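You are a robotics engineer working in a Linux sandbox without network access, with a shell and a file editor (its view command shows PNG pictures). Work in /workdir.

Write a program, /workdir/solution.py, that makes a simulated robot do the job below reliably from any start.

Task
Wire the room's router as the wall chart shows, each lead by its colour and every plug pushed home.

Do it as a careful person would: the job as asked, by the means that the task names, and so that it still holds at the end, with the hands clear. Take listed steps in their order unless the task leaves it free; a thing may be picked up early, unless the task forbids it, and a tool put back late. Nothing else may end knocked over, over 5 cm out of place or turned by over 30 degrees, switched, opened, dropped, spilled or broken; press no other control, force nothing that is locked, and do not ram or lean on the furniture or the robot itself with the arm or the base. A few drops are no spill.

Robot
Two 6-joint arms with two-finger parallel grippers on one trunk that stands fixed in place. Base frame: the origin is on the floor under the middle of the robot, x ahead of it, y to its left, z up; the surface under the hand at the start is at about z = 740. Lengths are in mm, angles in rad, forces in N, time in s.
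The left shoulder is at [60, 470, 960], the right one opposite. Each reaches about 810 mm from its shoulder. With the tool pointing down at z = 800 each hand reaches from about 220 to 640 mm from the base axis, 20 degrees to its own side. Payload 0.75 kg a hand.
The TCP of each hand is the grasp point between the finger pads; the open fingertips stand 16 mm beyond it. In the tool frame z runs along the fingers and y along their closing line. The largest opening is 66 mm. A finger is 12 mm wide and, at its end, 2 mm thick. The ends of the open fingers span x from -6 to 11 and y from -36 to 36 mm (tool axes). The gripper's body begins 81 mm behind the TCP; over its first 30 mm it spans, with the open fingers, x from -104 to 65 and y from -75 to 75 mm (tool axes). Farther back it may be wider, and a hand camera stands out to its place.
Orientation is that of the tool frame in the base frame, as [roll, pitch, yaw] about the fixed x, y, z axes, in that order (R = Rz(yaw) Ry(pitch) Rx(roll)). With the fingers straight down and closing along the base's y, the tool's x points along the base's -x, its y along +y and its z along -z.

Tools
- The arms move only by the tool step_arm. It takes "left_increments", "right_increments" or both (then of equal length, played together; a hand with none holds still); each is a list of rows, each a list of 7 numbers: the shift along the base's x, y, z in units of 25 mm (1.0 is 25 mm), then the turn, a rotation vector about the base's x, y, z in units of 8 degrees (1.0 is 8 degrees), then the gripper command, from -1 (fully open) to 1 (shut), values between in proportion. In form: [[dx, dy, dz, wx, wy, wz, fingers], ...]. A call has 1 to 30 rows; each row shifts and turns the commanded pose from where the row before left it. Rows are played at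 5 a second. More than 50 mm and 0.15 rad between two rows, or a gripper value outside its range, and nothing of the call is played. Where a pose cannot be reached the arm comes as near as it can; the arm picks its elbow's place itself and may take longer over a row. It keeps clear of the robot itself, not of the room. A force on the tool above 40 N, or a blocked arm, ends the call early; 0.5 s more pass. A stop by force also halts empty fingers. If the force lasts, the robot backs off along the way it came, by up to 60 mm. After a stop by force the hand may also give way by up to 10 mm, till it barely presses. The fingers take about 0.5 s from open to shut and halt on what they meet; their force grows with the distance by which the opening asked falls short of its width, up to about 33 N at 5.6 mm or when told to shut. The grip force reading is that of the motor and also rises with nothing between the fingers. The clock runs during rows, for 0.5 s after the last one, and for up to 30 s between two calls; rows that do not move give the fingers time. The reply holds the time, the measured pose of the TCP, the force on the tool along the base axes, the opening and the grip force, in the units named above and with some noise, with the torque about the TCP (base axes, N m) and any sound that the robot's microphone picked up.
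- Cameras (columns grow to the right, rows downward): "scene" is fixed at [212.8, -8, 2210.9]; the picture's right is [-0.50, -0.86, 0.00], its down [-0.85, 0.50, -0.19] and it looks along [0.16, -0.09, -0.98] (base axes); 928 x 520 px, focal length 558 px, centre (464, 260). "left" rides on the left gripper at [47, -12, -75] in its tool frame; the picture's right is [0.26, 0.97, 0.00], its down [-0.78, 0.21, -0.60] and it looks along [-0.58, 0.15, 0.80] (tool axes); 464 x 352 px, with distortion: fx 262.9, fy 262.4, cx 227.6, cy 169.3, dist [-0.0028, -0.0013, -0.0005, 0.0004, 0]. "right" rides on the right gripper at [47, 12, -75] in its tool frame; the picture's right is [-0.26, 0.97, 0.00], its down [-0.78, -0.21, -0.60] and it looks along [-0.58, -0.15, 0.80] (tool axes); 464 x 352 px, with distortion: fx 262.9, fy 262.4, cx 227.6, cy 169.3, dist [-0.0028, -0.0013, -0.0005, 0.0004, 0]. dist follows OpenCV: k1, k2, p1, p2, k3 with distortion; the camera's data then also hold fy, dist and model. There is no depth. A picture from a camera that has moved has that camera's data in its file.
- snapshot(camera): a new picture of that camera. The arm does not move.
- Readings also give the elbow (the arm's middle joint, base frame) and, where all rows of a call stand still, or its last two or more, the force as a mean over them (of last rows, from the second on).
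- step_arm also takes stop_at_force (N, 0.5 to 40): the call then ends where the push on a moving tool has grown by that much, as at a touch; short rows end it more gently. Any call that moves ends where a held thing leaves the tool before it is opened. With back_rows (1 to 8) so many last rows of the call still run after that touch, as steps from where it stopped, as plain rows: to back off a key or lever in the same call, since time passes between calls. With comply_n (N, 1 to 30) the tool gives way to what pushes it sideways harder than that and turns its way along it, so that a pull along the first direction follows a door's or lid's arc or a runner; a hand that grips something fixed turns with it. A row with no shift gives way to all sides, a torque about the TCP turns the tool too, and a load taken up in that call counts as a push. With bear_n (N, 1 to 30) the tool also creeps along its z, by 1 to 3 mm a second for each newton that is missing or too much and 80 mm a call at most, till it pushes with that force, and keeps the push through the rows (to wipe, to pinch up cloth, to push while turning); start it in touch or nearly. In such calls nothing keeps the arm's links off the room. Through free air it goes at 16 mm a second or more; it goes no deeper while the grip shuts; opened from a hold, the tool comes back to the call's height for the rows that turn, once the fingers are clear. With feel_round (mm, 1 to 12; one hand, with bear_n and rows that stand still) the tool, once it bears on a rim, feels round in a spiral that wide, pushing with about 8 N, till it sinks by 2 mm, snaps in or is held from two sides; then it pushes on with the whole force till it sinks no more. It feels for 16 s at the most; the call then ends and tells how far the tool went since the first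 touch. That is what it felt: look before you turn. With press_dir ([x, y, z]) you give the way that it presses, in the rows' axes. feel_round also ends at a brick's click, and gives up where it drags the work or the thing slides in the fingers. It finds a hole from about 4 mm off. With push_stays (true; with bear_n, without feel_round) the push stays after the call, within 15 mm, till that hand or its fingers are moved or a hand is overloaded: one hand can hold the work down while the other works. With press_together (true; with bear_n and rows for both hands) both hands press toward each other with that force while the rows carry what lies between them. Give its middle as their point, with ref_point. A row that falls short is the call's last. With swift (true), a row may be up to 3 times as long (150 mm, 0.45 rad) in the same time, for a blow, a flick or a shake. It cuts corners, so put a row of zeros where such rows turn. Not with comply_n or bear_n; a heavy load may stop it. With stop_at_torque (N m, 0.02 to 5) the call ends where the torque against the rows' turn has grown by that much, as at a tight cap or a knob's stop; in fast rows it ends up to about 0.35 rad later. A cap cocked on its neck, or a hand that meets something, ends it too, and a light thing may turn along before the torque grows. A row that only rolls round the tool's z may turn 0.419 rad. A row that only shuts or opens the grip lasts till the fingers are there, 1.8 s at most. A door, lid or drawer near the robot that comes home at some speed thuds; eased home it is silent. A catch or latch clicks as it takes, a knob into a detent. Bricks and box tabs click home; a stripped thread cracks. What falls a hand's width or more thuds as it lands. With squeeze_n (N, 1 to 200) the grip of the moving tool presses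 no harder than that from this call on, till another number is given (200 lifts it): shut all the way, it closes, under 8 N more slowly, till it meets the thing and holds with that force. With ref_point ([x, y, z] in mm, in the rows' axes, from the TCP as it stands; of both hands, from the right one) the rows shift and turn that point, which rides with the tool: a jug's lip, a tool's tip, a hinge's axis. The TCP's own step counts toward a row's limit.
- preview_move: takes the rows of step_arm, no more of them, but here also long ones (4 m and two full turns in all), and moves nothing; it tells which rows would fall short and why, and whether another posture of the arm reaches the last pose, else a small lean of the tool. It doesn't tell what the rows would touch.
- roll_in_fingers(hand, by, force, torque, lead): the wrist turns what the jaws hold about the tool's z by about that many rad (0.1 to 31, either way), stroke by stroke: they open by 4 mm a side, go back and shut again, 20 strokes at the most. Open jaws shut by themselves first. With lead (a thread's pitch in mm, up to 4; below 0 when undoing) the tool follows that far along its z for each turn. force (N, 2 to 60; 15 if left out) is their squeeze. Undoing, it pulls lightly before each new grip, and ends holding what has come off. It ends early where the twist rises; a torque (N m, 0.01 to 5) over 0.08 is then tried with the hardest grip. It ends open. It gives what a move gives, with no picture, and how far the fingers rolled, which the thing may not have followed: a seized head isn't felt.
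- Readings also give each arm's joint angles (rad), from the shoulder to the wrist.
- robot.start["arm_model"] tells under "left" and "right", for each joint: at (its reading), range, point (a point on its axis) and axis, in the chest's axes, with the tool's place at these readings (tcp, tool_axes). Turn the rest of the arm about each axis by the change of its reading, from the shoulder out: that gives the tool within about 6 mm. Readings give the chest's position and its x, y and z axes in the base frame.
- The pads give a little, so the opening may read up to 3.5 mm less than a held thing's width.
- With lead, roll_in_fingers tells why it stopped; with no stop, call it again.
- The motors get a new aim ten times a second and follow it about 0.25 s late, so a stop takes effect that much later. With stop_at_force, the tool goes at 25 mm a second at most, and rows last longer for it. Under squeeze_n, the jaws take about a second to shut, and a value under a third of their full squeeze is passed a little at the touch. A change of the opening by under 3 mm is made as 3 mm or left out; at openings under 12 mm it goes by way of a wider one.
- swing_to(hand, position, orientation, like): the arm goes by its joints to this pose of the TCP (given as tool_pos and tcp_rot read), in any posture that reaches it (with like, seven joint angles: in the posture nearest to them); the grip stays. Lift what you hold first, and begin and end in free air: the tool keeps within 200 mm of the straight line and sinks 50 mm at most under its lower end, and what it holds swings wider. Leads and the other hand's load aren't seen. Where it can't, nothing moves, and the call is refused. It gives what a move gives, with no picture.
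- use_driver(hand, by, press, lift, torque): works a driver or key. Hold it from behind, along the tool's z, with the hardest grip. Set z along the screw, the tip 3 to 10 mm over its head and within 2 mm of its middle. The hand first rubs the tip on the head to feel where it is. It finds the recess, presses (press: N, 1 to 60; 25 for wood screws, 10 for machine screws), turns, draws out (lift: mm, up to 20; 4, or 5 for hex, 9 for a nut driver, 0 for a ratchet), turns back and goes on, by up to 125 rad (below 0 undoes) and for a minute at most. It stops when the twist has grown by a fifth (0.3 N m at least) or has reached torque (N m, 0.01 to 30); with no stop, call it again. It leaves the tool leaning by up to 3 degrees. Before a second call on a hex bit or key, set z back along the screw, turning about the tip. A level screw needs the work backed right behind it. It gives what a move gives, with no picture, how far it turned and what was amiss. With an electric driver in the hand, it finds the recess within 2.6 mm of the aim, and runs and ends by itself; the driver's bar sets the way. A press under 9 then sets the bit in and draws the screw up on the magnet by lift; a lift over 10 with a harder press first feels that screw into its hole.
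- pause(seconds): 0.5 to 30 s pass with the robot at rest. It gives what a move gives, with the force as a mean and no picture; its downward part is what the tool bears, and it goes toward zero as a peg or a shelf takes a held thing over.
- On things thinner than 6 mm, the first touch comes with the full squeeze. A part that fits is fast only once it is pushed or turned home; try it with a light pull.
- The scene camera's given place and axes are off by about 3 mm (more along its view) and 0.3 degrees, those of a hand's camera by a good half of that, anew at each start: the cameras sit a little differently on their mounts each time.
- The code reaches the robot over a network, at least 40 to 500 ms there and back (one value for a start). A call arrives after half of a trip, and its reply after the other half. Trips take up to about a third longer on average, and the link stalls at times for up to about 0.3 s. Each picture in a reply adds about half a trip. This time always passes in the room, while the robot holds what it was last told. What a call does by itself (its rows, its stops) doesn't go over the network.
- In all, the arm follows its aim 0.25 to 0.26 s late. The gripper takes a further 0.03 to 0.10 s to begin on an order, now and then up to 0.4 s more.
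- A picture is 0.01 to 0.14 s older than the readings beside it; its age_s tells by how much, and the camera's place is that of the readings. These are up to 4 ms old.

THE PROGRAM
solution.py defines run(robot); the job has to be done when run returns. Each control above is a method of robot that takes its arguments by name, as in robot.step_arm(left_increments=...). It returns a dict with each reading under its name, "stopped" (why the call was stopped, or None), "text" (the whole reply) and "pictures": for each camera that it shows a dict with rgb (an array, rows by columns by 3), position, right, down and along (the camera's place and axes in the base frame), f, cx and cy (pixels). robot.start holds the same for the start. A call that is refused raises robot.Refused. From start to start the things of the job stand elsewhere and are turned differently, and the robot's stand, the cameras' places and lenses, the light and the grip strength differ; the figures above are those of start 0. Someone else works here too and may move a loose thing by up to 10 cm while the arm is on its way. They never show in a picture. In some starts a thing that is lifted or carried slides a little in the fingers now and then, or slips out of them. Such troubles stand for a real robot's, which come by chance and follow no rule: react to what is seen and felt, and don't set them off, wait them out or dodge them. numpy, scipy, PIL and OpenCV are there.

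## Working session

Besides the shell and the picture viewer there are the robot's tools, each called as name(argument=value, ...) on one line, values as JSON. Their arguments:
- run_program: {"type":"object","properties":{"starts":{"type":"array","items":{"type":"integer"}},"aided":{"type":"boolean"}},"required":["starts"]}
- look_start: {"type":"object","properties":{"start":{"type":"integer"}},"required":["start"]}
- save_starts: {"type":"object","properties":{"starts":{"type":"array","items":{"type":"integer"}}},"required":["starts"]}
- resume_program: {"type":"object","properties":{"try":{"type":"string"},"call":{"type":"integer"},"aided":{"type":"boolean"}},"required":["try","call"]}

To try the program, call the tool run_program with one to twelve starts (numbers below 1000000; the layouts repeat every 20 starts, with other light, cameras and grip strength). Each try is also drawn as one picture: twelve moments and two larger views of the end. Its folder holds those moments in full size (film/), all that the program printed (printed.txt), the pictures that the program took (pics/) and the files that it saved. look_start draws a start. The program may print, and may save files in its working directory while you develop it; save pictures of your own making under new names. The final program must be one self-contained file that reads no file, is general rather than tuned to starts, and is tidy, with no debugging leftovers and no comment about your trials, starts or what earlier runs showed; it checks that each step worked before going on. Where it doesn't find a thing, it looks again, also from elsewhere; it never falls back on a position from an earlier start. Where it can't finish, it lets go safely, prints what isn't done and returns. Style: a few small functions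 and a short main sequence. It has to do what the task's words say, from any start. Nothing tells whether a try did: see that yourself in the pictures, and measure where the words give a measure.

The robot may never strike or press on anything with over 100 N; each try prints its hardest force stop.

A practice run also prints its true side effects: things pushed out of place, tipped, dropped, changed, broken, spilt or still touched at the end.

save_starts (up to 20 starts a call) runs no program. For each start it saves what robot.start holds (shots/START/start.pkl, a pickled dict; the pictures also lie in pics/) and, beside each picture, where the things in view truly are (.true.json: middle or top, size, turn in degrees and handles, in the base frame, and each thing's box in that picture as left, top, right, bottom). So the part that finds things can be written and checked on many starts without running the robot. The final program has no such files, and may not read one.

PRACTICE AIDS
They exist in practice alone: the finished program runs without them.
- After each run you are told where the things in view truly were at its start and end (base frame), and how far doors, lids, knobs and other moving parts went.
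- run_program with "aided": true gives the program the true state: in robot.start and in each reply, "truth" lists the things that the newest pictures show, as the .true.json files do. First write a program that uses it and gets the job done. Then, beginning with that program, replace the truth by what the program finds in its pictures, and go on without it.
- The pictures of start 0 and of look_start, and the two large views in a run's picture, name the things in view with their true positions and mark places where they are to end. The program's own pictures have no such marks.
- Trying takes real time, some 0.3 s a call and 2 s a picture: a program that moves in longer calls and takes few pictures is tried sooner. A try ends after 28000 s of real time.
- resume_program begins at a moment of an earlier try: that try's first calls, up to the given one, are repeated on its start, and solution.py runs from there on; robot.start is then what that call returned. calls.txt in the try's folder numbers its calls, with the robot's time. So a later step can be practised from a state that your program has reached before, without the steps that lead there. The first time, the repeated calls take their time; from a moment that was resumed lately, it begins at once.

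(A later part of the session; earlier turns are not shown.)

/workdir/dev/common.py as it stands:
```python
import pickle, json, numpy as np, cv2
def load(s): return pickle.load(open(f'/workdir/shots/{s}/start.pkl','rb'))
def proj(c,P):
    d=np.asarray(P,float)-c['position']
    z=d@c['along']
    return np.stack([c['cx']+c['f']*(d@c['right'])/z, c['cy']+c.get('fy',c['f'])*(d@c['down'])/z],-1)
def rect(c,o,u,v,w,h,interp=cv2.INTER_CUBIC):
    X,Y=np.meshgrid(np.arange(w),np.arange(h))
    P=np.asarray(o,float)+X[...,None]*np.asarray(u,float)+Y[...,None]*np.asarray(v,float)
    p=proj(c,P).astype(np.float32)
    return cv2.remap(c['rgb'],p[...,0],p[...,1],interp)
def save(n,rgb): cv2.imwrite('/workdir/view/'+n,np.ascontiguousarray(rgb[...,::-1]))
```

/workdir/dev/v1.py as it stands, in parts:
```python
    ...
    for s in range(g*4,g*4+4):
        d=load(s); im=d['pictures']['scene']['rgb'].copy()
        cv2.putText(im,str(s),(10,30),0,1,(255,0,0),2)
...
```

```bash
cd /workdir; cat > dev/mont.py <<'E'
import sys,cv2,numpy as np
# mont.py out cols scale files...
out,cols,sc=sys.argv[1],int(sys.argv[2]),float(sys.argv[3])
ims=[]
for f in sys.argv[4:]:
    im=cv2.imread(f)
    if 'left' in f.split('/')[-1] or 'right' in f.split('/')[-1]: im=im[::-1,::-1]
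    im=cv2.resize(im,None,fx=sc,fy=sc,interpolation=cv2.INTER_CUBIC if sc>1 else cv2.INTER_AREA)
    cv2.putText(im,f.split('/')[-1][:-4],(4,16),0,.5,(0,0,255),1); ims.append(im)
H=max(i.shape[0] for i in ims);W=max(i.shape[1] for i in ims)
rows=-(-len(ims)//cols);M=np.zeros((rows*H,cols*W,3),np.uint8)
for k,i in enumerate(ims): M[k//cols*H:k//cols*H+i.shape[0],k%cols*W:k%cols*W+i.shape[1]]=i
cv2.imwrite('/workdir/view/'+out,M)
E
python3 dev/mont.py m.png 2 1.6 runs/002_start0/pics/{029_left,034_left,039_right,041_right}.png
```

```text
(no output)
```

View /workdir/view/m.png

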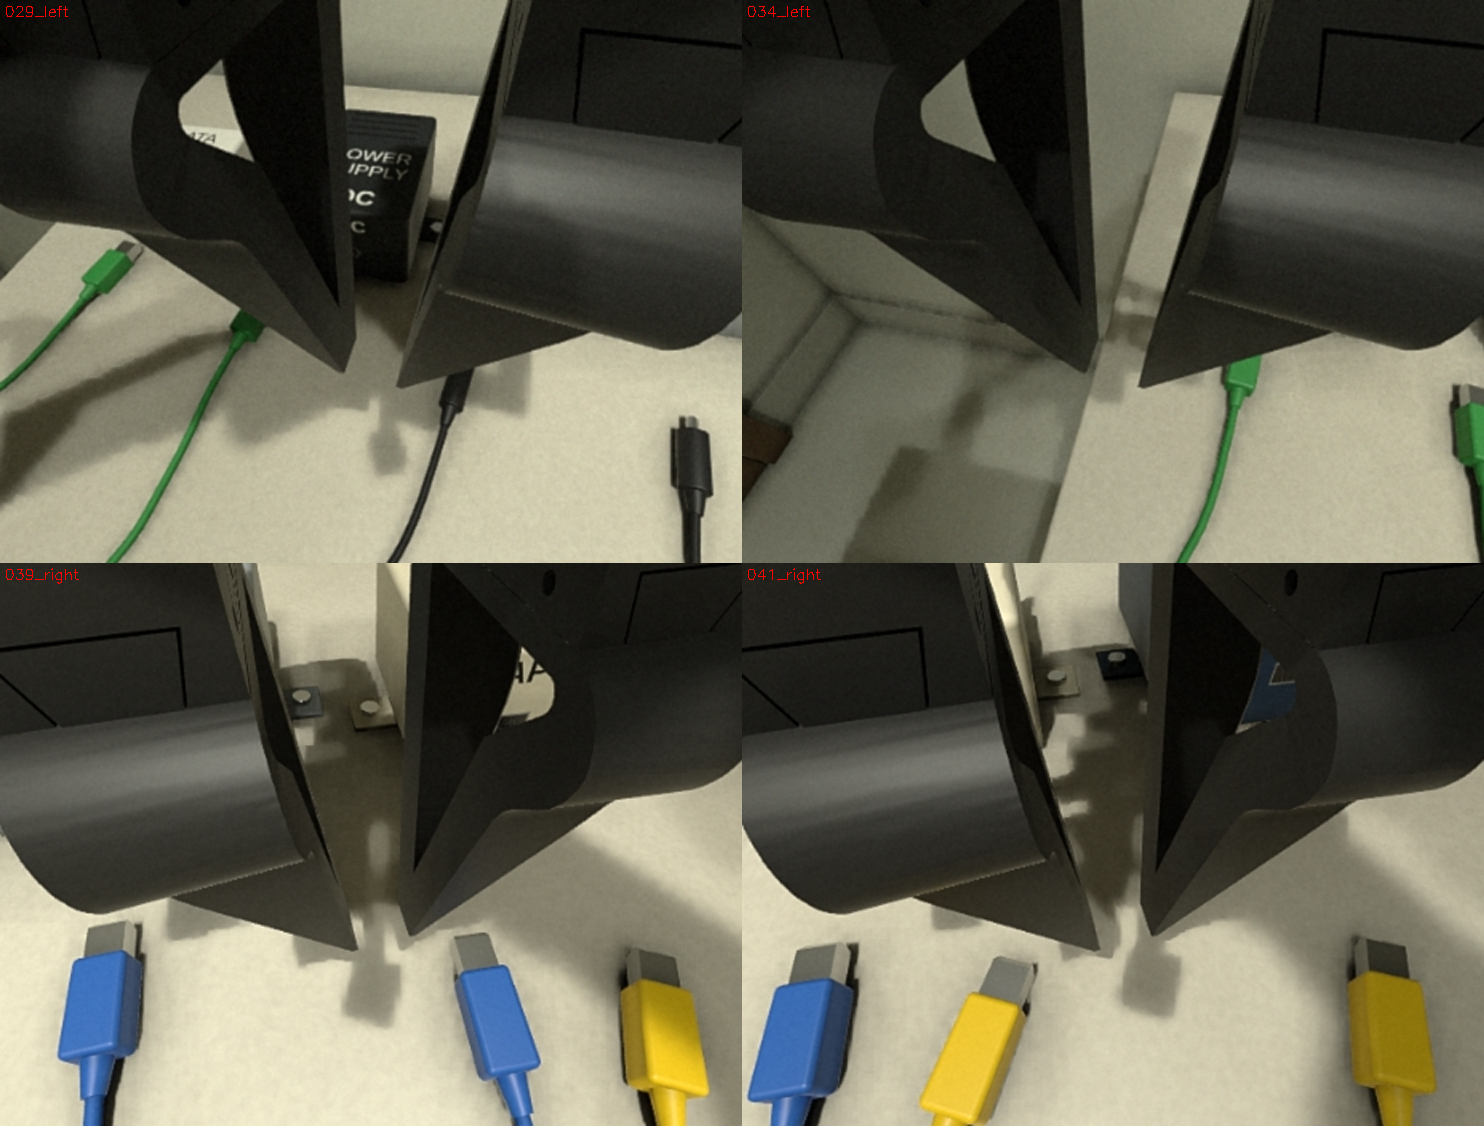

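```bash
cd /workdir/dev; cat > v3.py <<'E'
from common import *
ims=[]
for s in (0,2,14,15):
    c=load(s)['pictures']['scene']
    im=rect(c,[800,520,785],[0,-.7,0],[-.7,0,0],1600,460)
    for y in range(-600,501,100):
        u=int((520-y)/.7); cv2.line(im,(u,0),(u,8),(255,0,0),1); cv2.putText(im,str(y),(u-15,22),0,.45,(255,0,0),1)
    for x in range(500,800,50):
        v=int((800-x)/.7); cv2.line(im,(0,v),(8,v),(255,0,0),1); cv2.putText(im,str(x),(10,v+4),0,.45,(255,0,0),1)
    ims.append(im[100:])
    ims[-1][:25]=im[:25]
save('m.png',np.vstack(ims))
E
python3 v3.py
```

```text
(no output)
```

View /workdir/view/m.png

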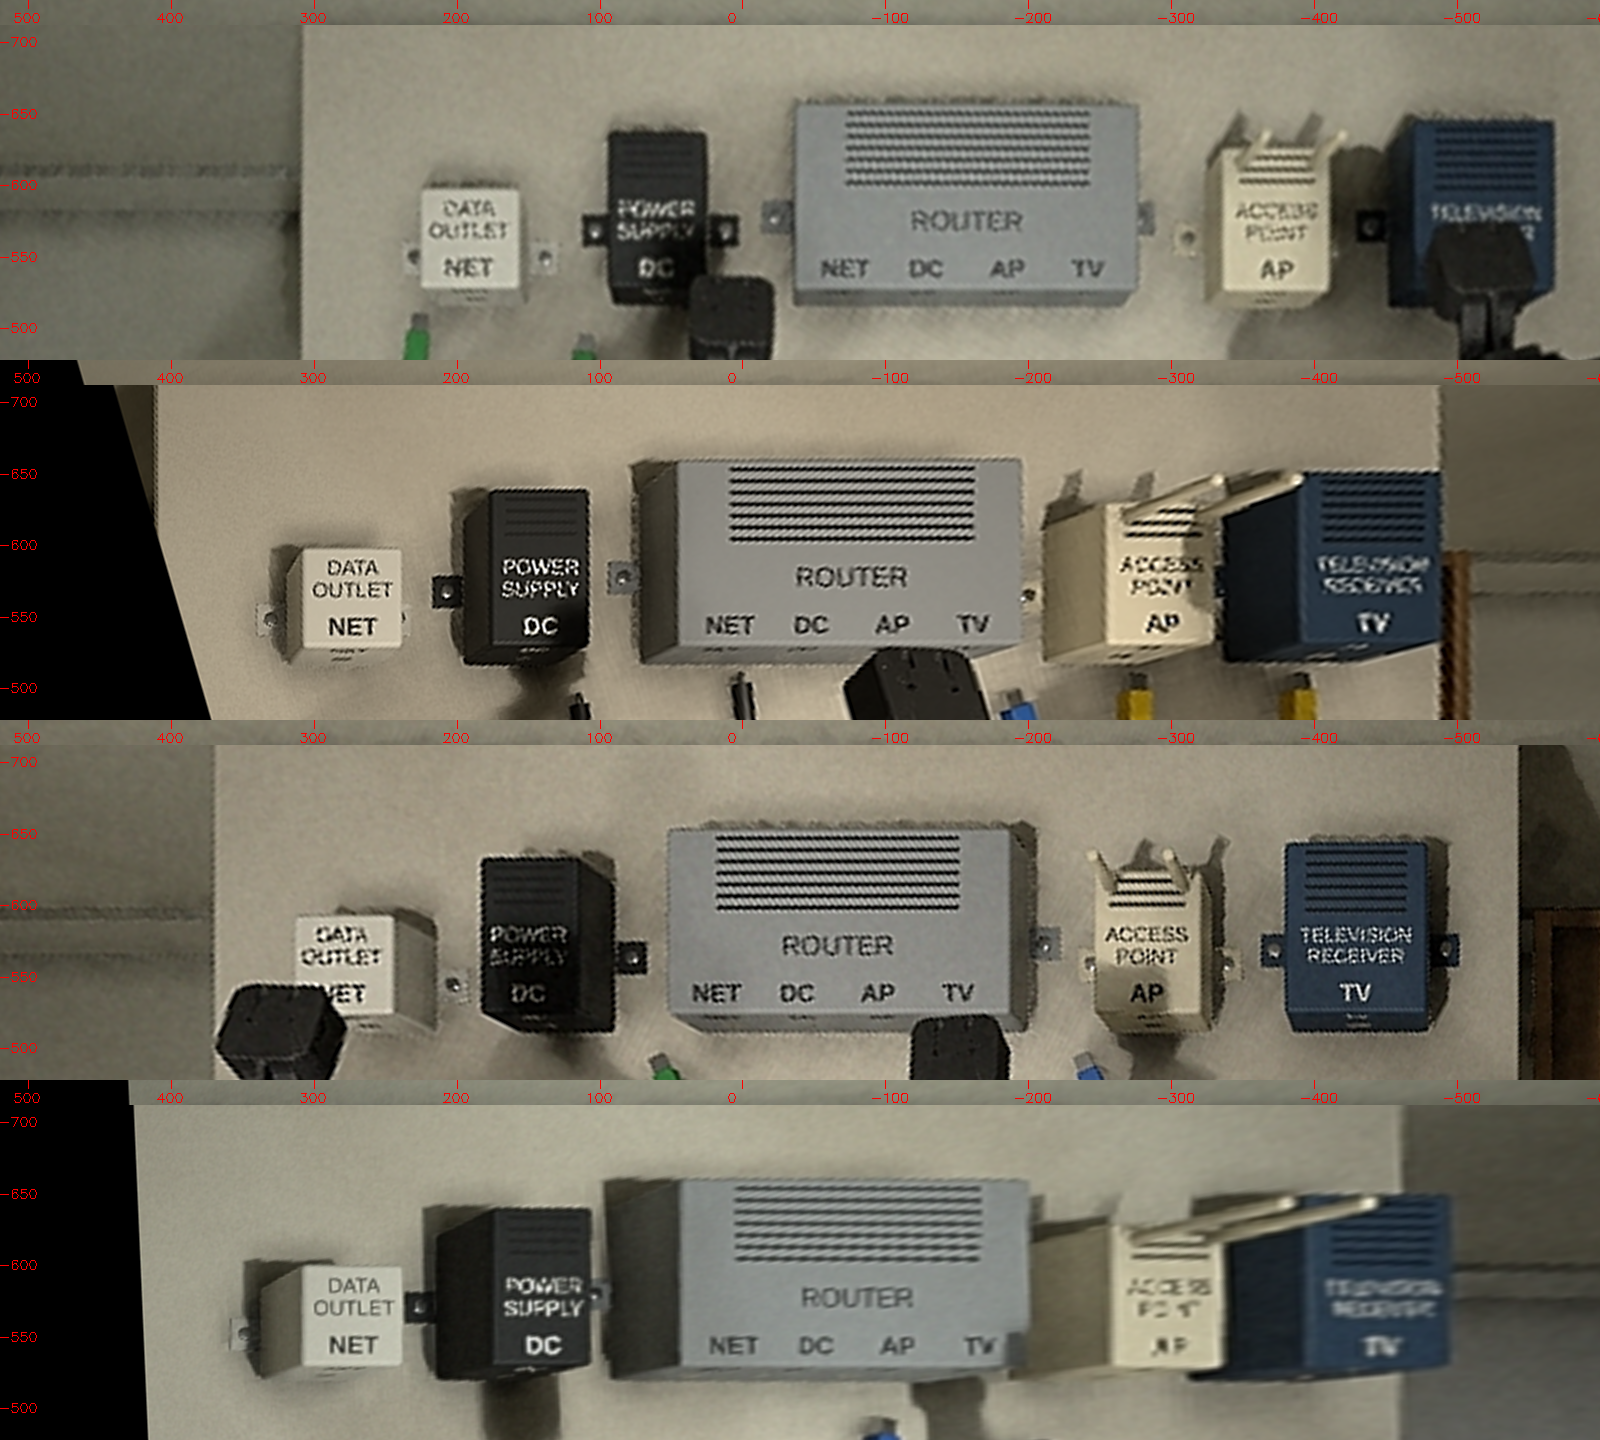

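```bash
cd /workdir
cat > dev/lib0.py <<'E'
import numpy as np, pickle, time
from scipy.spatial.transform import Rotation as Rot
DOWN=np.diag([-1.,1,-1])
def tool(yaw=0,tilt=0,roll=0): return Rot.from_euler('ZXY',[yaw,roll,-tilt],degrees=True).as_matrix()@DOWN
def pose(r,h): return np.array(r[h+'_tool_pos']), Rot.from_euler('xyz',r[h+'_tcp_rot']).as_matrix()
class B:
    def __init__(s,robot):
        s.robot=robot; s.r=robot.start; s.log=[]
        s.cmd={h:list(pose(s.r,h)) for h in ('left','right')}; s.g={'left':-1,'right':-1}
    def go(s,h,p,R=None,g=None,step=25,hold=0,quiet=False,**kw):
        if g is not None: s.g[h]=g
        g=s.g[h]
        if R is None: R=s.cmd[h][1]
        d=np.array(p)-s.cmd[h][0]; w=Rot.from_matrix(R@s.cmd[h][1].T).as_rotvec()
        n=int(max(1,np.ceil(np.linalg.norm(d)/step),np.ceil(np.linalg.norm(w)/.1)))
        rows=[[*(d/n/25),*(np.degrees(w)/n/8),g]]*n+[[0]*6+[g]]*hold
        r=s.r=s.robot.step_arm(**{h+'_increments':rows},**kw)
        s.cmd[h]=[np.array(p,float),R]
        q,Q=pose(r,h)
        if not quiet: print(h,np.round(p,1),'err',np.round(q-p,1),np.round(np.degrees(Rot.from_matrix(Q@R.T).as_rotvec()),2),r['stopped'],r[h+'_ft_force'],r[h+'_width'],r['time'],[l for l in r['text'].split('\n') if ':' not in l or 'reach' in l or 'sound' in l])
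        r['cmd']=(h,np.array(p,float),R); s.log.append(r); return r
    def snap(s,c):
        x=s.robot.snapshot(camera=c); x['state']={k:v for k,v in s.r.items() if k not in('pictures','truth')}; s.log.append(x); return x
    def done(s): pickle.dump(s.log,open('log.pkl','wb'))
E
cat dev/lib0.py > solution.py; cat >> solution.py <<'E'
def run(robot):
    b=B(robot); go=b.go; snap=b.snap
    T=tool(0,30)
    go('left',[400,250,900],T); snap('left')
    go('left',[440,188,800],T); snap('left')
    go('left',[485,188,785],T); snap('left')
    go('left',[440,60,800],T); snap('left')
    go('left',[485,60,785],T); snap('left')
    go('left',[400,200,900],T)
    go('right',[400,-200,950],T); snap('right')
    go('right',[400,-160,850],T); snap('right')
    go('right',[440,-100,800],T); snap('right')
    go('right',[480,-72,785],T); snap('right')
    go('right',[485,-128,785],T); snap('right')
    go('right',[485,-185,785],T); snap('right')
    go('right',[485,-241,785],T); snap('right')
    go('right',[440,-370,800],T); snap('right')
    go('right',[485,-370,785],T); snap('right')
    go('right',[440,-515,800],T); snap('right')
    go('right',[485,-515,785],T); snap('right')
    P=np.array([470,-200,810.])
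    go('right',P,T)
    for ax in range(3):
        for k in list(range(2,13,2))+list(range(10,-13,-2))+list(range(-10,1,2)):
            go('right',P+np.eye(3)[ax]*k,T)
    b.done()
E
```

```text
(no output)
```

run_program(starts=[0])

```text
start 0: the program ran to its end; ended at 92 s after 106 calls; force stops 0; side effects: none; picture: runs/003_start0/film.png
truly, at the start (base frame, mm): blue lead middle [310.0, -274.0, 744.0]; blue plug middle [447.0, -223.0, 747.0], turned -88.0 degrees; blue plug middle [419.0, -339.0, 747.0], turned -92.0 degrees; black lead middle [329.0, -70.0, 743.0]; black plug middle [457.0, -27.0, 747.0], turned -98.0 degrees; black plug middle [441.0, -146.0, 747.0], turned -98.0 degrees; green lead middle [362.0, 180.0, 743.0]; green plug middle [492.0, 225.0, 747.0], turned -97.0 degrees; green plug middle [478.0, 106.0, 747.0], turned -97.0 degrees; yellow lead middle [282.0, -398.0, 744.0]; yellow plug middle [405.0, -387.0, 747.0], turned -116.0 degrees; yellow plug middle [388.0, -503.0, 747.0], turned -115.0 degrees
truly, at the end (base frame, mm): blue lead middle [310.0, -274.0, 744.0]; blue plug middle [447.0, -223.0, 747.0], turned -88.0 degrees; blue plug middle [419.0, -339.0, 747.0], turned -92.0 degrees; black lead middle [329.0, -70.0, 743.0]; black plug middle [457.0, -27.0, 747.0], turned -98.0 degrees; black plug middle [441.0, -146.0, 747.0], turned -98.0 degrees; green lead middle [362.0, 180.0, 743.0]; green plug middle [492.0, 225.0, 747.0], turned -97.0 degrees; green plug middle [478.0, 106.0, 747.0], turned -97.0 degrees; yellow lead middle [282.0, -398.0, 744.0]; yellow plug middle [405.0, -387.0, 747.0], turned -116.0 degrees; yellow plug middle [388.0, -503.0, 747.0], turned -115.0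 degrees
70. -200.  812.] err [ 11.7  43.9 -14. ] [-0.78  0.37  0.05] None [-2.4, -1.8, -1.8] 66.0 73.3 []
right [ 470. -200.  814.] err [ 11.4  43.7 -15.9] [-0.93  0.49 -0.04] None [-1.4, -2.7, -1.5] 66.0 74.1 []
right [ 470. -200.  816.] err [ 11.   43.3 -17.7] [-1.03  0.6   0.02] None [-0.3, -0.7, -2.1] 66.0 74.9 []
right [ 470. -200.  818.] err [ 10.6  43.2 -19.7] [-1.13  0.77  0.14] None [0.7, -1.0, -3.3] 66.0 75.7 []
right [ 470. -200.  820.] err [ 10.1  42.8 -21.5] [-1.38  1.    0.  ] None [0.0, 0.7, -3.7] 66.0 76.5 []
right [ 470. -200.  822.] err [ 10.3  42.8 -22.3] [-1.33  0.88  0.08] None [2.0, 0.1, -4.1] 66.0 77.3 []
right [ 470. -200.  820.] err [ 10.1  43.3 -20. ] [-1.33  0.88  0.14] None [0.7, 0.4, -3.7] 66.0 78.1 []
right [ 470. -200.  818.] err [ 10.4  43.5 -17.7] [-1.33  0.77  0.08] None [0.1, -0.7, -0.6] 66.0 78.9 []
right [ 470. -200.  816.] err [ 10.7  43.8 -15.4] [-1.13  0.66 -0.03] None [0.7, -0.3, -0.8] 66.0 79.8 []
right [ 470. -200.  814.] err [ 11.5  44.9 -12.6] [-0.88  0.37 -0.01] None [-0.3, 0.2, -0.4] 66.0 80.6 []
right [ 470. -200.  812.] err [ 12.5  45.7 -10.4] [-0.68  0.09  0.05] None [0.9, 0.2, 0.3] 66.0 81.4 []
right [ 470. -200.  810.] err [12.9 46.1 -8.2] [-0.53 -0.02  0.02] None [-0.2, -0.1, 1.2] 66.0 82.2 []
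right [ 470. -200.  808.] err [13.  46.1 -6.2] [-0.43 -0.08  0.02] None [-0.9, -0.7, 2.0] 66.0 83.0 []
right [ 470. -200.  806.] err [12.9 46.3 -5.7] [-0.53 -0.08 -0.04] None [-2.3, -1.1, 2.5] 66.0 83.8 []
right [ 470. -200.  804.] err [13.1 46.  -5.3] [-0.53 -0.08 -0.04] None [-0.8, -1.5, 1.9] 66.0 84.6 []
right [ 470. -200.  802.] err [13.3 46.1 -5.6] [-0.43 -0.08 -0.04] None [-1.7, -1.9, 1.5] 66.0 85.4 []
right [ 470. -200.  800.] err [13.4 46.3 -5.2] [-0.43 -0.08 -0.04] None [-1.6, -1.1, 2.2] 66.0 86.2 []
right [ 470. -200.  798.] err [13.1 46.3 -5.5] [-0.43 -0.08 -0.16] None [-1.3, -1.1, 2.1] 66.0 87.0 []
right [ 470. -200.  800.] err [13.1 46.3 -7.6] [-0.43 -0.08 -0.04] None [0.9, 1.0, 1.5] 66.0 87.8 []
right [ 470. -200.  802.] err [12.8 46.4 -9.8] [-0.43  0.03 -0.04] None [1.4, 0.8, -0.3] 66.0 88.7 []
right [ 470. -200.  804.] err [ 12.5  46.4 -12.1] [-0.53  0.09  0.02] None [1.5, 1.2, -1.7] 66.0 89.5 []
right [ 470. -200.  806.] err [ 11.6  45.7 -14.3] [-0.78  0.32  0.16] None [1.1, -0.7, -1.2] 66.0 90.3 []
right [ 470. -200.  808.] err [ 11.2  45.2 -16.4] [-0.83  0.49  0.14] None [1.4, 0.7, -1.9] 66.0 91.1 []
right [ 470. -200.  810.] err [ 10.8  44.5 -19. ] [-1.13  0.6   0.08] None [2.5, 1.1, -2.0] 66.0 92.0 []
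```

```bash
cd /workdir; head -20 runs/003_start0/printed.txt | cut -c1-260; ls runs/003_start0/pics/*.png | tr '\n' ' '; python3 dev/mont.py m.png 4 1 $(ls runs/003_start0/pics/*.png | tail -16)
```

```text
left [400 250 900] err [-1.8  0.2  4.5] [-0.18  0.61 -0.59] None [3.0, -3.3, -1.3] 66.0 2.8 []
left [440 188 800] err [-3.7  7.   4.4] [-0.28  0.21 -0.42] None [-3.2, 3.7, 2.0] 66.0 4.6 []
left [485 188 785] err [-5.3  6.7  5.4] [-0.23  0.09 -0.51] None [-4.0, 3.2, 1.8] 66.0 5.8 []
left [440  60 800] err [-3.8  4.9  3.4] [-0.18 -0.08 -1.  ] None [-3.2, 4.6, 0.9] 66.0 7.7 []
left [485  60 785] err [-3.3  6.1  2.6] [-0.33 -0.02 -0.51] None [-4.6, 4.1, 1.4] 66.0 8.9 []
left [400 200 900] err [-0.5  0.8  0.6] [-0.28  0.21 -0.77] None [3.8, -3.5, -2.2] 66.0 11.4 []
right [ 400 -200  950] err [-3.7 -3.4 -1.9] [-0.43  0.38  0.13] None [-3.3, -3.3, 0.4] 66.0 13.8 []
right [ 400 -160  850] err [-1.5 -7.3 -2.9] [-0.58 -0.02 -0.01] None [-2.5, -2.9, 1.5] 66.0 15.6 []
right [ 440 -100  800] err [-2.2 -6.3 -1.6] [-0.33 -0.2   0.19] None [-2.0, -4.4, 0.7] 66.0 17.2 []
right [480 -72 785] err [-3.5 -4.5 -3.5] [-0.33 -0.08  0.53] None [-3.9, -5.1, 1.6] 66.0 18.7 []
right [ 485 -128  785] err [ -4.3  -6.4 -15. ] [-1.28  0.77  0.11] None [4.6, 4.7, -3.1] 66.0 20.0 []
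right [ 485 -185  785] err [ -4.7  -5.3 -12.7] [-1.03  0.77  0.14] None [4.8, 3.3, -3.9] 66.0 21.4 []
right [ 485 -241  785] err [ -5.5  -4.8 -10.8] [-0.88  0.77  0.22] None [3.8, 2.3, -3.6] 66.0 22.7 []
right [ 440 -370  800] err [-3.4 -1.3 -5.6] [-0.18  0.49  0.1 ] None [4.8, 1.1, -2.8] 66.0 24.8 []
right [ 485 -370  785] err [-6.8 -1.9  0.3] [-0.18 -0.02  0.5 ] None [-3.1, -1.0, 1.2] 66.0 26.0 []
right [ 440 -515  800] err [ 13.4  50.9 -11. ] [0.18 1.01 0.31] None [4.1, 1.1, -3.6] 66.0 28.0 ["right hand out of reach, approached as far as the arm can: row 5 (row 5: the arm can't take that pose from this posture; short by 9.0 mm and 0.0 rad)"]
right [ 485 -515  785] err [ 9.1 50.6 -6.7] [ 0.02 -0.71  0.22] None [-3.5, -0.6, 1.6] 66.0 29.7 []
right [ 470. -200.  810.] err [10.9 45.9 -8.1] [-0.52 -0.08  0.59] None [-3.6, -3.2, 2.0] 66.0 33.0 []
right [ 472. -200.  810.] err [10.3 47.3 -7.3] [-0.33 -0.08  0.19] None [-3.5, -4.9, 1.4] 66.0 33.9 []
right [ 474. -200.  810.] err [10.7 47.6 -7.5] [-0.33 -0.08  0.3 ] None [-4.4, -3.3, 0.8] 66.0 34.7 []
runs/003_start0/pics/000_left.png runs/003_start0/pics/000_right.png runs/003_start0/pics/000_scene.png runs/003_start0/pics/002_left.png runs/003_start0/pics/004_left.png runs/003_start0/pics/007_left.png runs/003_start0/pics/009_left.png runs/003_start0/pics/011_left.png runs/003_start0/pics/015_right.png runs/003_start0/pics/017_right.png runs/003_start0/pics/020_right.png runs/003_start0/pics/022_right.png runs/003_start0/pics/024_right.png runs/003_start0/pics/026_right.png runs/003_start0/pics/029_right.png runs/003_start0/pics/031_right.png runs/003_start0/pics/033_right.png runs/003_start0/pics/036_right.png runs/003_start0/pics/038_right.png 
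```

View /workdir/view/m.png

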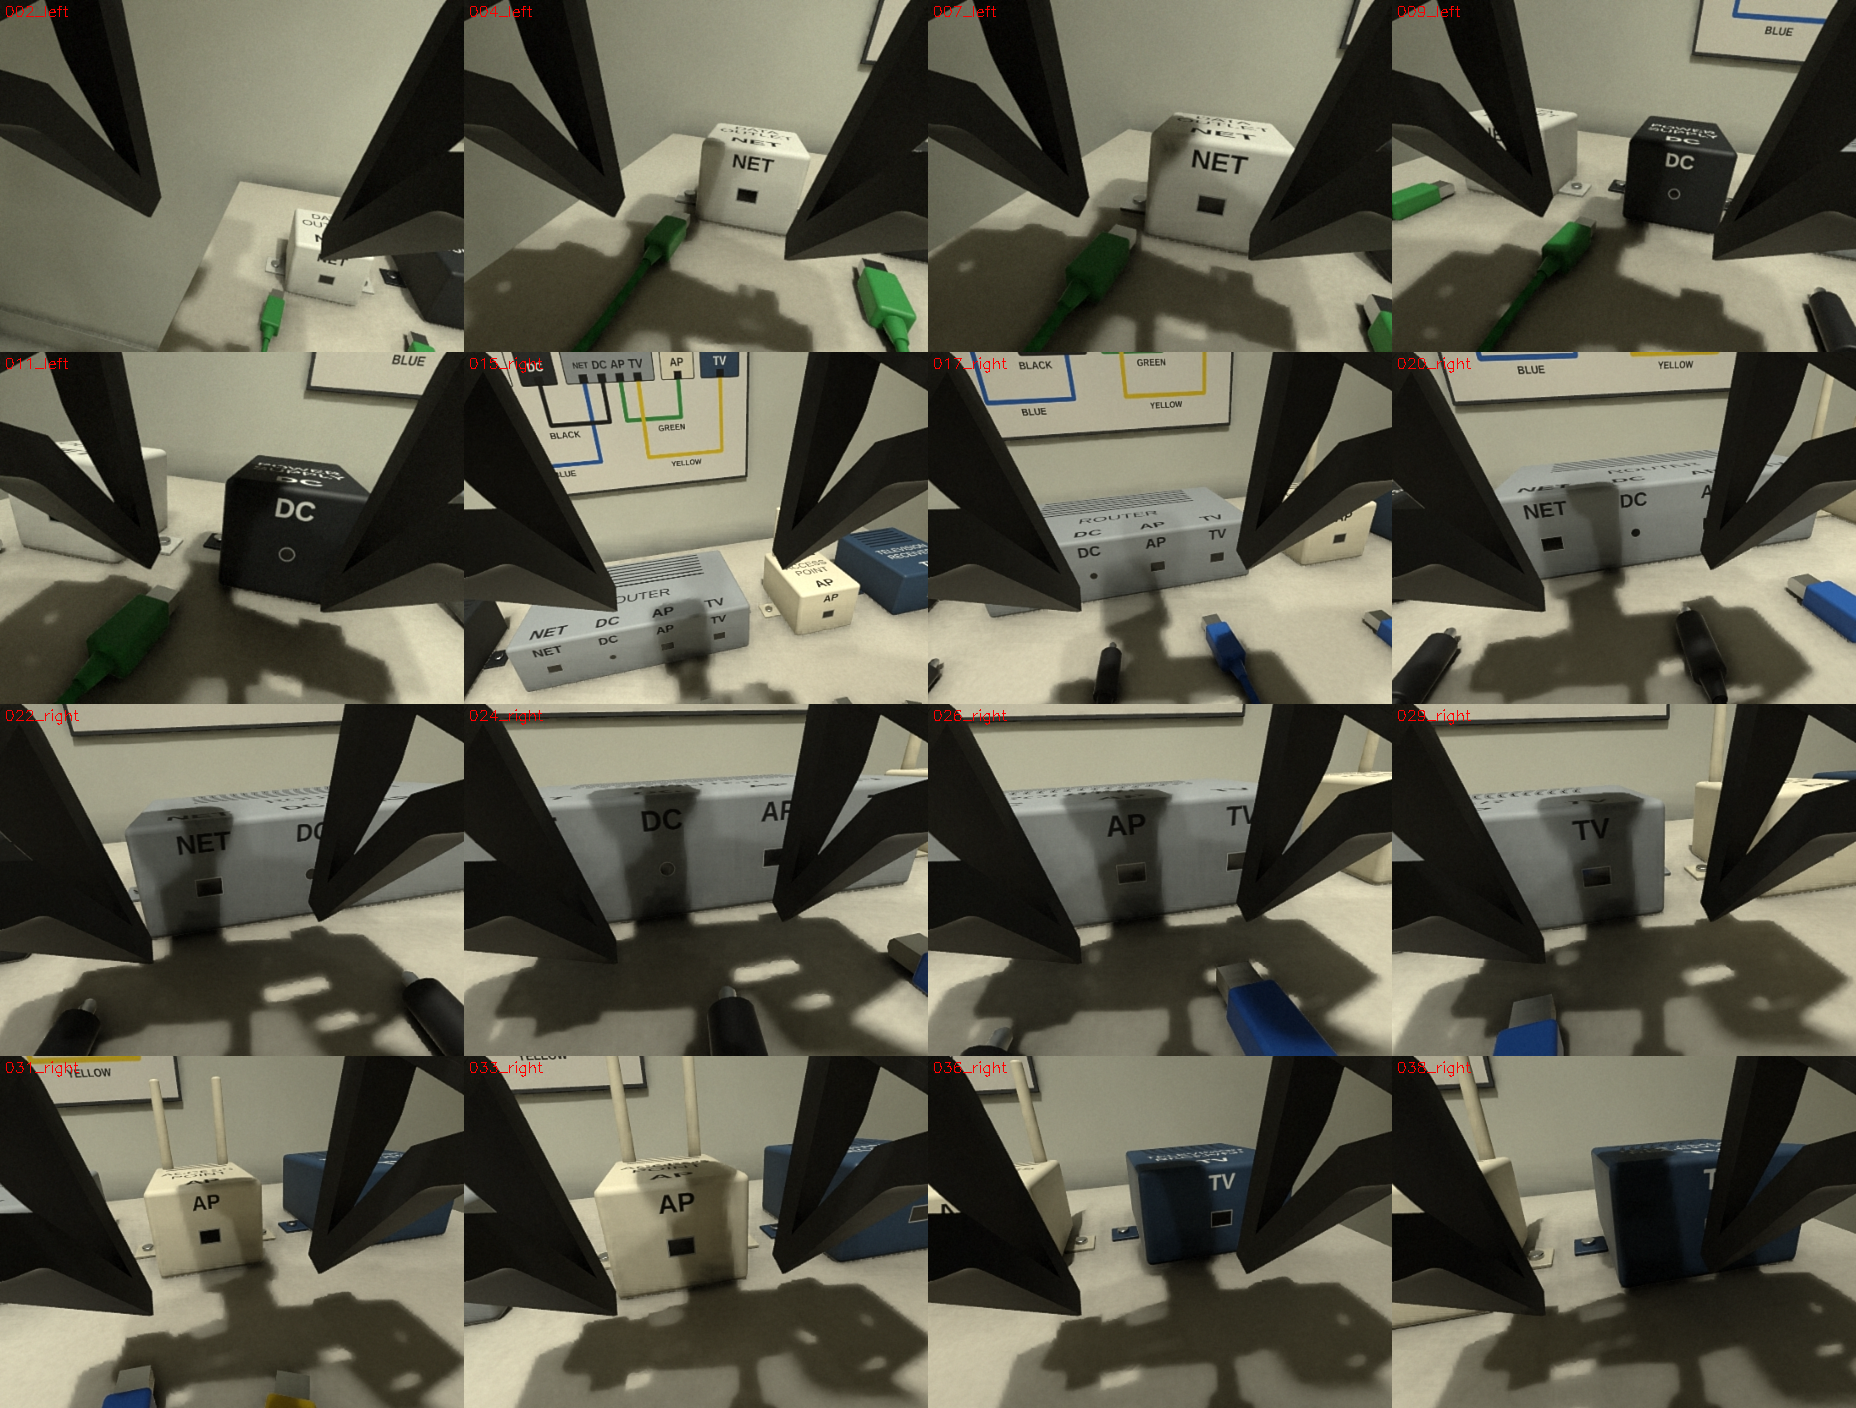

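```bash
cd /workdir/dev; cat > v4.py <<'E'
from common import *
L=[x for x in pickle.load(open('../runs/003_start0/log.pkl','rb')) if x['pictures']]
ims=[]
for k,(u,v) in [(2,(283,205)),(4,(287,202)),(8,(209,183)),(9,(203,165)),(10,(203,169)),(11,(205,173)),(13,(217,190)),(14,(293,162))]:
    im=list(L[k]['pictures'].values())[0]['rgb'][::-1,::-1]
    c=im[v-28:v+28,u-28:u+28].astype(float); c=np.clip(c*255/np.percentile(c,99.5),0,255).astype(np.uint8)
    ims.append(cv2.resize(c,None,fx=6,fy=6,interpolation=cv2.INTER_CUBIC))
save('m.png',np.vstack([np.hstack(ims[:4]),np.hstack(ims[4:])]))
L=[x for x in pickle.load(open('../runs/003_start0/log.pkl','rb')) if 'cmd' in x][17:]
for x in L[::2]: print(x['cmd'][1],x['right_tool_pos'],x['right_joint angles'])
E
python3 v4.py
```

```text
[ 470. -200.  810.] [480.9, -154.1, 801.9] [0.778, 0.62, 0.0, 1.66, -0.693, 0.586, 1.299]
[ 474. -200.  810.] [484.7, -152.4, 802.5] [0.775, 0.627, 0.0, 1.641, -0.681, 0.593, 1.286]
[ 478. -200.  810.] [488.9, -152.5, 801.4] [0.768, 0.637, 0.0, 1.625, -0.674, 0.595, 1.274]
[ 482. -200.  810.] [493.2, -152.4, 801.4] [0.763, 0.646, 0.0, 1.609, -0.665, 0.599, 1.257]
[ 478. -200.  810.] [493.5, -152.3, 801.3] [0.763, 0.646, 0.0, 1.607, -0.665, 0.599, 1.262]
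[ 474. -200.  810.] [487.8, -153.8, 796.6] [0.77, 0.648, 0.0, 1.625, -0.675, 0.599, 1.279]
[ 470. -200.  810.] [482.3, -155.6, 792.4] [0.775, 0.646, 0.0, 1.642, -0.686, 0.597, 1.299]
[ 466. -200.  810.] [478.3, -154.8, 790.4] [0.784, 0.646, 0.0, 1.651, -0.691, 0.597, 1.309]
[ 462. -200.  810.] [474.4, -155.6, 790.7] [0.789, 0.637, 0.0, 1.667, -0.7, 0.595, 1.323]
[ 458. -200.  810.] [470.3, -156.0, 790.3] [0.794, 0.63, 0.0, 1.681, -0.709, 0.592, 1.34]
[ 462. -200.  810.] [470.3, -156.0, 790.9] [0.794, 0.628, 0.0, 1.682, -0.709, 0.592, 1.335]
[ 466. -200.  810.] [474.9, -154.6, 794.7] [0.787, 0.628, 0.0, 1.669, -0.698, 0.59, 1.318]
[ 470. -200.  810.] [479.7, -153.2, 798.5] [0.782, 0.628, 0.0, 1.655, -0.691, 0.592, 1.304]
[ 470. -196.  810.] [482.5, -150.6, 801.9] [0.782, 0.628, 0.0, 1.641, -0.686, 0.599, 1.299]
[ 470. -192.  810.] [482.7, -146.6, 801.8] [0.787, 0.637, 0.0, 1.625, -0.679, 0.607, 1.299]
[ 470. -188.  810.] [483.2, -143.3, 801.8] [0.792, 0.644, 0.0, 1.611, -0.674, 0.616, 1.297]
[ 470. -192.  810.] [482.6, -143.8, 800.6] [0.792, 0.646, 0.0, 1.613, -0.674, 0.616, 1.297]
[ 470. -196.  810.] [482.3, -148.1, 797.4] [0.787, 0.646, 0.0, 1.625, -0.679, 0.606, 1.297]
[ 470. -200.  810.] [480.4, -152.2, 793.9] [0.784, 0.644, 0.0, 1.641, -0.684, 0.599, 1.297]
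[ 470. -204.  810.] [481.0, -157.5, 791.2] [0.773, 0.644, 0.0, 1.651, -0.688, 0.592, 1.297]
[ 470. -208.  810.] [480.7, -161.1, 790.6] [0.768, 0.637, 0.0, 1.665, -0.693, 0.583, 1.299]
[ 470. -212.  810.] [480.8, -165.7, 790.5] [0.761, 0.63, 0.0, 1.681, -0.7, 0.572, 1.299]
[ 470. -208.  810.] [480.9, -165.6, 790.8] [0.761, 0.63, 0.0, 1.681, -0.7, 0.572, 1.299]
[ 470. -204.  810.] [481.3, -161.3, 794.1] [0.768, 0.628, 0.0, 1.67, -0.696, 0.579, 1.299]
[ 470. -200.  810.] [481.6, -156.5, 797.6] [0.775, 0.628, 0.0, 1.656, -0.691, 0.59, 1.299]
[ 470. -200.  814.] [481.4, -156.3, 798.1] [0.775, 0.628, 0.0, 1.651, -0.681, 0.599, 1.29]
[ 470. -200.  818.] [480.6, -156.8, 798.3] [0.775, 0.628, 0.0, 1.651, -0.672, 0.602, 1.279]
[ 470. -200.  822.] [480.3, -157.2, 799.7] [0.775, 0.625, 0.0, 1.649, -0.665, 0.611, 1.271]
[ 470. -200.  818.] [480.4, -156.5, 800.3] [0.777, 0.625, 0.0, 1.648, -0.667, 0.611, 1.274]
[ 470. -200.  814.] [481.5, -155.1, 801.4] [0.777, 0.625, 0.0, 1.648, -0.677, 0.604, 1.288]
[ 470. -200.  810.] [482.9, -153.9, 801.8] [0.777, 0.625, 0.0, 1.648, -0.686, 0.597, 1.297]
[ 470. -200.  806.] [482.9, -153.7, 800.3] [0.777, 0.628, 0.0, 1.648, -0.691, 0.593, 1.302]
[ 470. -200.  802.] [483.3, -153.9, 796.4] [0.777, 0.637, 0.0, 1.648, -0.702, 0.586, 1.316]
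[ 470. -200.  798.] [483.1, -153.7, 792.5] [0.777, 0.646, 0.0, 1.648, -0.709, 0.579, 1.326]
[ 470. -200.  802.] [482.8, -153.6, 792.2] [0.777, 0.646, 0.0, 1.648, -0.707, 0.579, 1.323]
[ 470. -200.  806.] [481.6, -154.3, 791.7] [0.777, 0.646, 0.0, 1.649, -0.698, 0.585, 1.311]
[ 470. -200.  810.] [480.8, -155.5, 791.0] [0.778, 0.646, 0.0, 1.648, -0.689, 0.592, 1.304]
```

View /workdir/view/m.png

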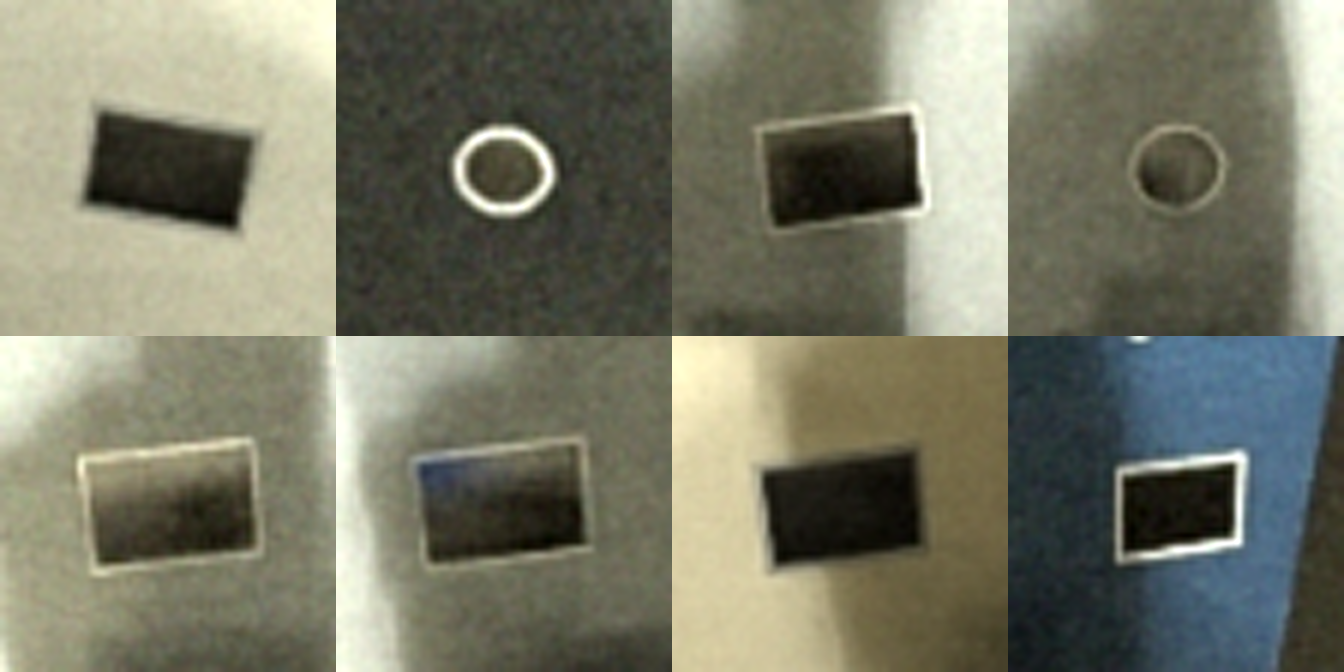

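```bash
cd /workdir/dev
cat > v5.py <<'E'
from common import *
from scipy.optimize import minimize
C=[load(s)['pictures']['scene'] for s in range(20)]
def hp(im):
    g=np.log(im.astype(np.float32).mean(2)+10); return g-cv2.GaussianBlur(g,(0,0),8)
for zt in (790,794,798,802):
    ref=hp(rect(C[14],[660,60,zt],[0,-1,0],[-1,0,0],270,140))
    out=[]
    for c in C:
        im=hp(rect(c,[700,250,zt],[0,-1,0],[-1,0,0],650,220))
        m=cv2.matchTemplate(im,ref,cv2.TM_CCOEFF_NORMED); _,v,_,l=cv2.minMaxLoc(m)
        out.append((40-l[1],190-l[0],round(v,2)))
    print(zt,out)
E
python3 v5.py; python3 - <<'E'
import sys; sys.path.insert(0,'/workdir/dev')
from common import *
ims=[]
for s,x in ((4,525),(16,525),(10,525),(1,525)):
    c=load(s)['pictures']['scene']
    ims.append(rect(c,[x,450,830],[0,-.6,0],[0,0,-.6],1700,170))
save('m.png',np.vstack(ims))
E
```

```text
790 [(3, -88, 0.75), (9, 91, 0.71), (6, -5, 0.86), (8, 1, 0.71), (19, 71, 0.61), (-1, 50, 0.82), (17, 58, 0.55), (3, 13, 0.66), (23, 30, 0.33), (11, 36, 0.66), (-1, 64, 0.77), (1, 95, 0.78), (8, 85, 0.73), (5, -10, 0.77), (0, 0, 0.99), (6, -7, 0.76), (20, -84, 0.37), (10, 63, 0.59), (13, 21, 0.57), (5, -91, 0.79)]
794 [(3, -87, 0.73), (7, 97, 0.7), (6, -2, 0.85), (8, 3, 0.7), (14, 84, 0.64), (-1, 54, 0.75), (12, 74, 0.58), (2, 10, 0.72), (17, 20, 0.36), (7, 26, 0.71), (-3, 61, 0.73), (1, 99, 0.78), (7, 91, 0.78), (5, -5, 0.77), (0, 0, 0.99), (6, -1, 0.77), (13, -91, 0.4), (5, 53, 0.67), (10, 22, 0.57), (5, -89, 0.78)]
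798 [(3, -85, 0.71), (6, 103, 0.68), (6, 2, 0.85), (8, 4, 0.68), (8, 98, 0.72), (0, 58, 0.82), (8, 88, 0.67), (1, 6, 0.73), (11, 17, 0.37), (3, 13, 0.75), (-4, 58, 0.78), (1, 103, 0.8), (6, 98, 0.82), (4, 0, 0.83), (0, 0, 0.99), (6, 5, 0.78), (6, -98, 0.41), (0, 51, 0.64), (8, 18, 0.55), (5, -87, 0.78)]
802 [(4, -83, 0.73), (4, 109, 0.72), (6, 6, 0.8), (9, 5, 0.68), (2, 112, 0.69), (0, 62, 0.84), (3, 103, 0.7), (-1, 2, 0.68), (5, 3, 0.36), (-1, 10, 0.77), (-6, 54, 0.81), (1, 107, 0.83), (5, 105, 0.8), (3, 6, 0.86), (0, 0, 0.99), (6, 10, 0.78), (-1, -99, 0.41), (-4, 41, 0.7), (5, 14, 0.59), (5, -86, 0.79)]
```

```bash
cd /workdir/dev; cat > v6.py <<'E'
from common import *
C=[load(s)['pictures']['scene'] for s in range(20)]
def hp(im):
    g=np.log(im.astype(np.float32).mean(2)+10); return g-cv2.GaussianBlur(g,(0,0),8)
zt=800
ref=hp(rect(C[14],[660,60,zt],[0,-.5,0],[-.5,0,0],540,280))
off=[]
for c in C:
    im=hp(rect(c,[700,250,zt],[0,-.5,0],[-.5,0,0],1300,440))
    m=cv2.matchTemplate(im,ref,cv2.TM_CCOEFF_NORMED); _,v,_,l=cv2.minMaxLoc(m)
    off.append((40-l[1]/2,190-l[0]/2))
off=np.array(off); print(off.T, off[:,0].mean(),off[:,0].std())
mx=off[:,0].mean()
ims=[rect(c,[680+o[0]-mx,400+o[1]-68,zt],[0,-.5,0],[-.5,0,0],1680,400).astype(float) for c,o in zip(C,off)]
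ims=[i/np.median(i[100:250,700:900])*130 for i in ims]
im=np.clip(np.median(ims,0),0,255).astype(np.uint8)
ims=[rect(c,[680+o[0]-mx,400+o[1]-68,742],[0,-.5,0],[-.5,0,0],1680,400).astype(float) for c,o in zip(C,off)]
ims=[i/np.median(i)*130 for i in ims]
im2=np.clip(np.median(ims,0),0,255).astype(np.uint8)
for i in (im,im2):
  for y in range(-440,401,10):
    u=int((400-y)*2); cv2.line(i,(u,0),(u,10 if y%50 else 20),(255,0,0),1)
    if y%50==0: cv2.putText(i,str(y),(u-15,34),0,.45,(255,0,0),1)
  for x in range(490,680,10):
    v=int((680-x)*2); cv2.line(i,(0,v),(10 if x%50 else 20,v),(255,0,0),1)
    if x%50==0: cv2.putText(i,str(x),(22,v+4),0,.45,(255,0,0),1)
save('m.png',np.vstack([im,im2])); np.save('top.npy',im)
g=im.astype(float).mean(2)
def edges(p,f,th=6):
    d=np.gradient(cv2.GaussianBlur(p[None],(0,0),1.2)[0]); a=abs(d)
    return [round(f(i),1) for i in range(1,len(a)-1) if a[i]>th and a[i]>=a[i-1] and a[i]>a[i+1]]
print(edges(g[285:295].mean(0),lambda u:400-u/2,2.5))
for y in (373,246,110,-178,-312): print(y,edges(g[:,(400-y)*2-2:(400-y)*2+3].mean(1),lambda v:680-v/2,2))
E
python3 v6.py
```

```text
[[  3.5   4.5   5.5   8.5   5.    0.    5.5   0.    8.    1.   -5.    1.
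    5.5   3.5   0.    6.    2.5  -2.    6.    5.5]
 [-84.  106.5   4.    5.  105.   60.   96.    4.   15.   16.   56.  105.
  101.5   3.    0.    7.5 -95.   46.   16.  -86.5]] 3.225 3.3781466812440217
[377.0, 359.0, 356.0, 352.5, 348.5, 345.0, 342.0, 337.0, 332.0, 329.0, 307.5, 304.5, 246.5, 223.5, 220.0, 217.0, 214.0, 210.5, 207.5, 201.0, 177.5, 119.0, 116.5, 98.0, 94.5, 91.0, 87.5, 84.5, 81.5, 75.0, 71.0, 67.5, 36.5, 33.0, 29.5, 26.5, 23.5, 20.5, 14.0, -19.5, -23.0, -26.5, -29.5, -32.5, -36.0, -79.5, -83.0, -89.0, -94.5, -121.0, -125.0, -179.0, -180.5, -182.5, -205.5, -214.0, -216.0, -219.0, -221.5, -224.5, -230.0, -253.5, -262.0, -270.0, -290.0, -354.5, -358.0, -364.5, -369.0, -371.5, -424.5]
373 [597.5, 593.0, 590.0, 524.5, 510.0, 490.0]
246 [668.0, 666.5, 664.0, 662.5, 631.0, 592.0, 580.5, 576.5, 550.5, 527.5, 524.0, 511.0, 510.0, 501.5]
110 [675.0, 653.0, 523.5, 512.5, 508.5, 506.0, 503.5, 490.0, 485.0, 483.0]
-178 [626.5, 622.0, 619.0, 588.0, 525.5, 520.5, 513.0, 509.0, 502.0, 500.0, 491.0]
-312 [667.0, 664.0, 643.0, 640.5, 638.0, 634.5, 629.5, 623.0, 514.0, 512.0, 507.0, 491.5, 484.0, 481.5]
```

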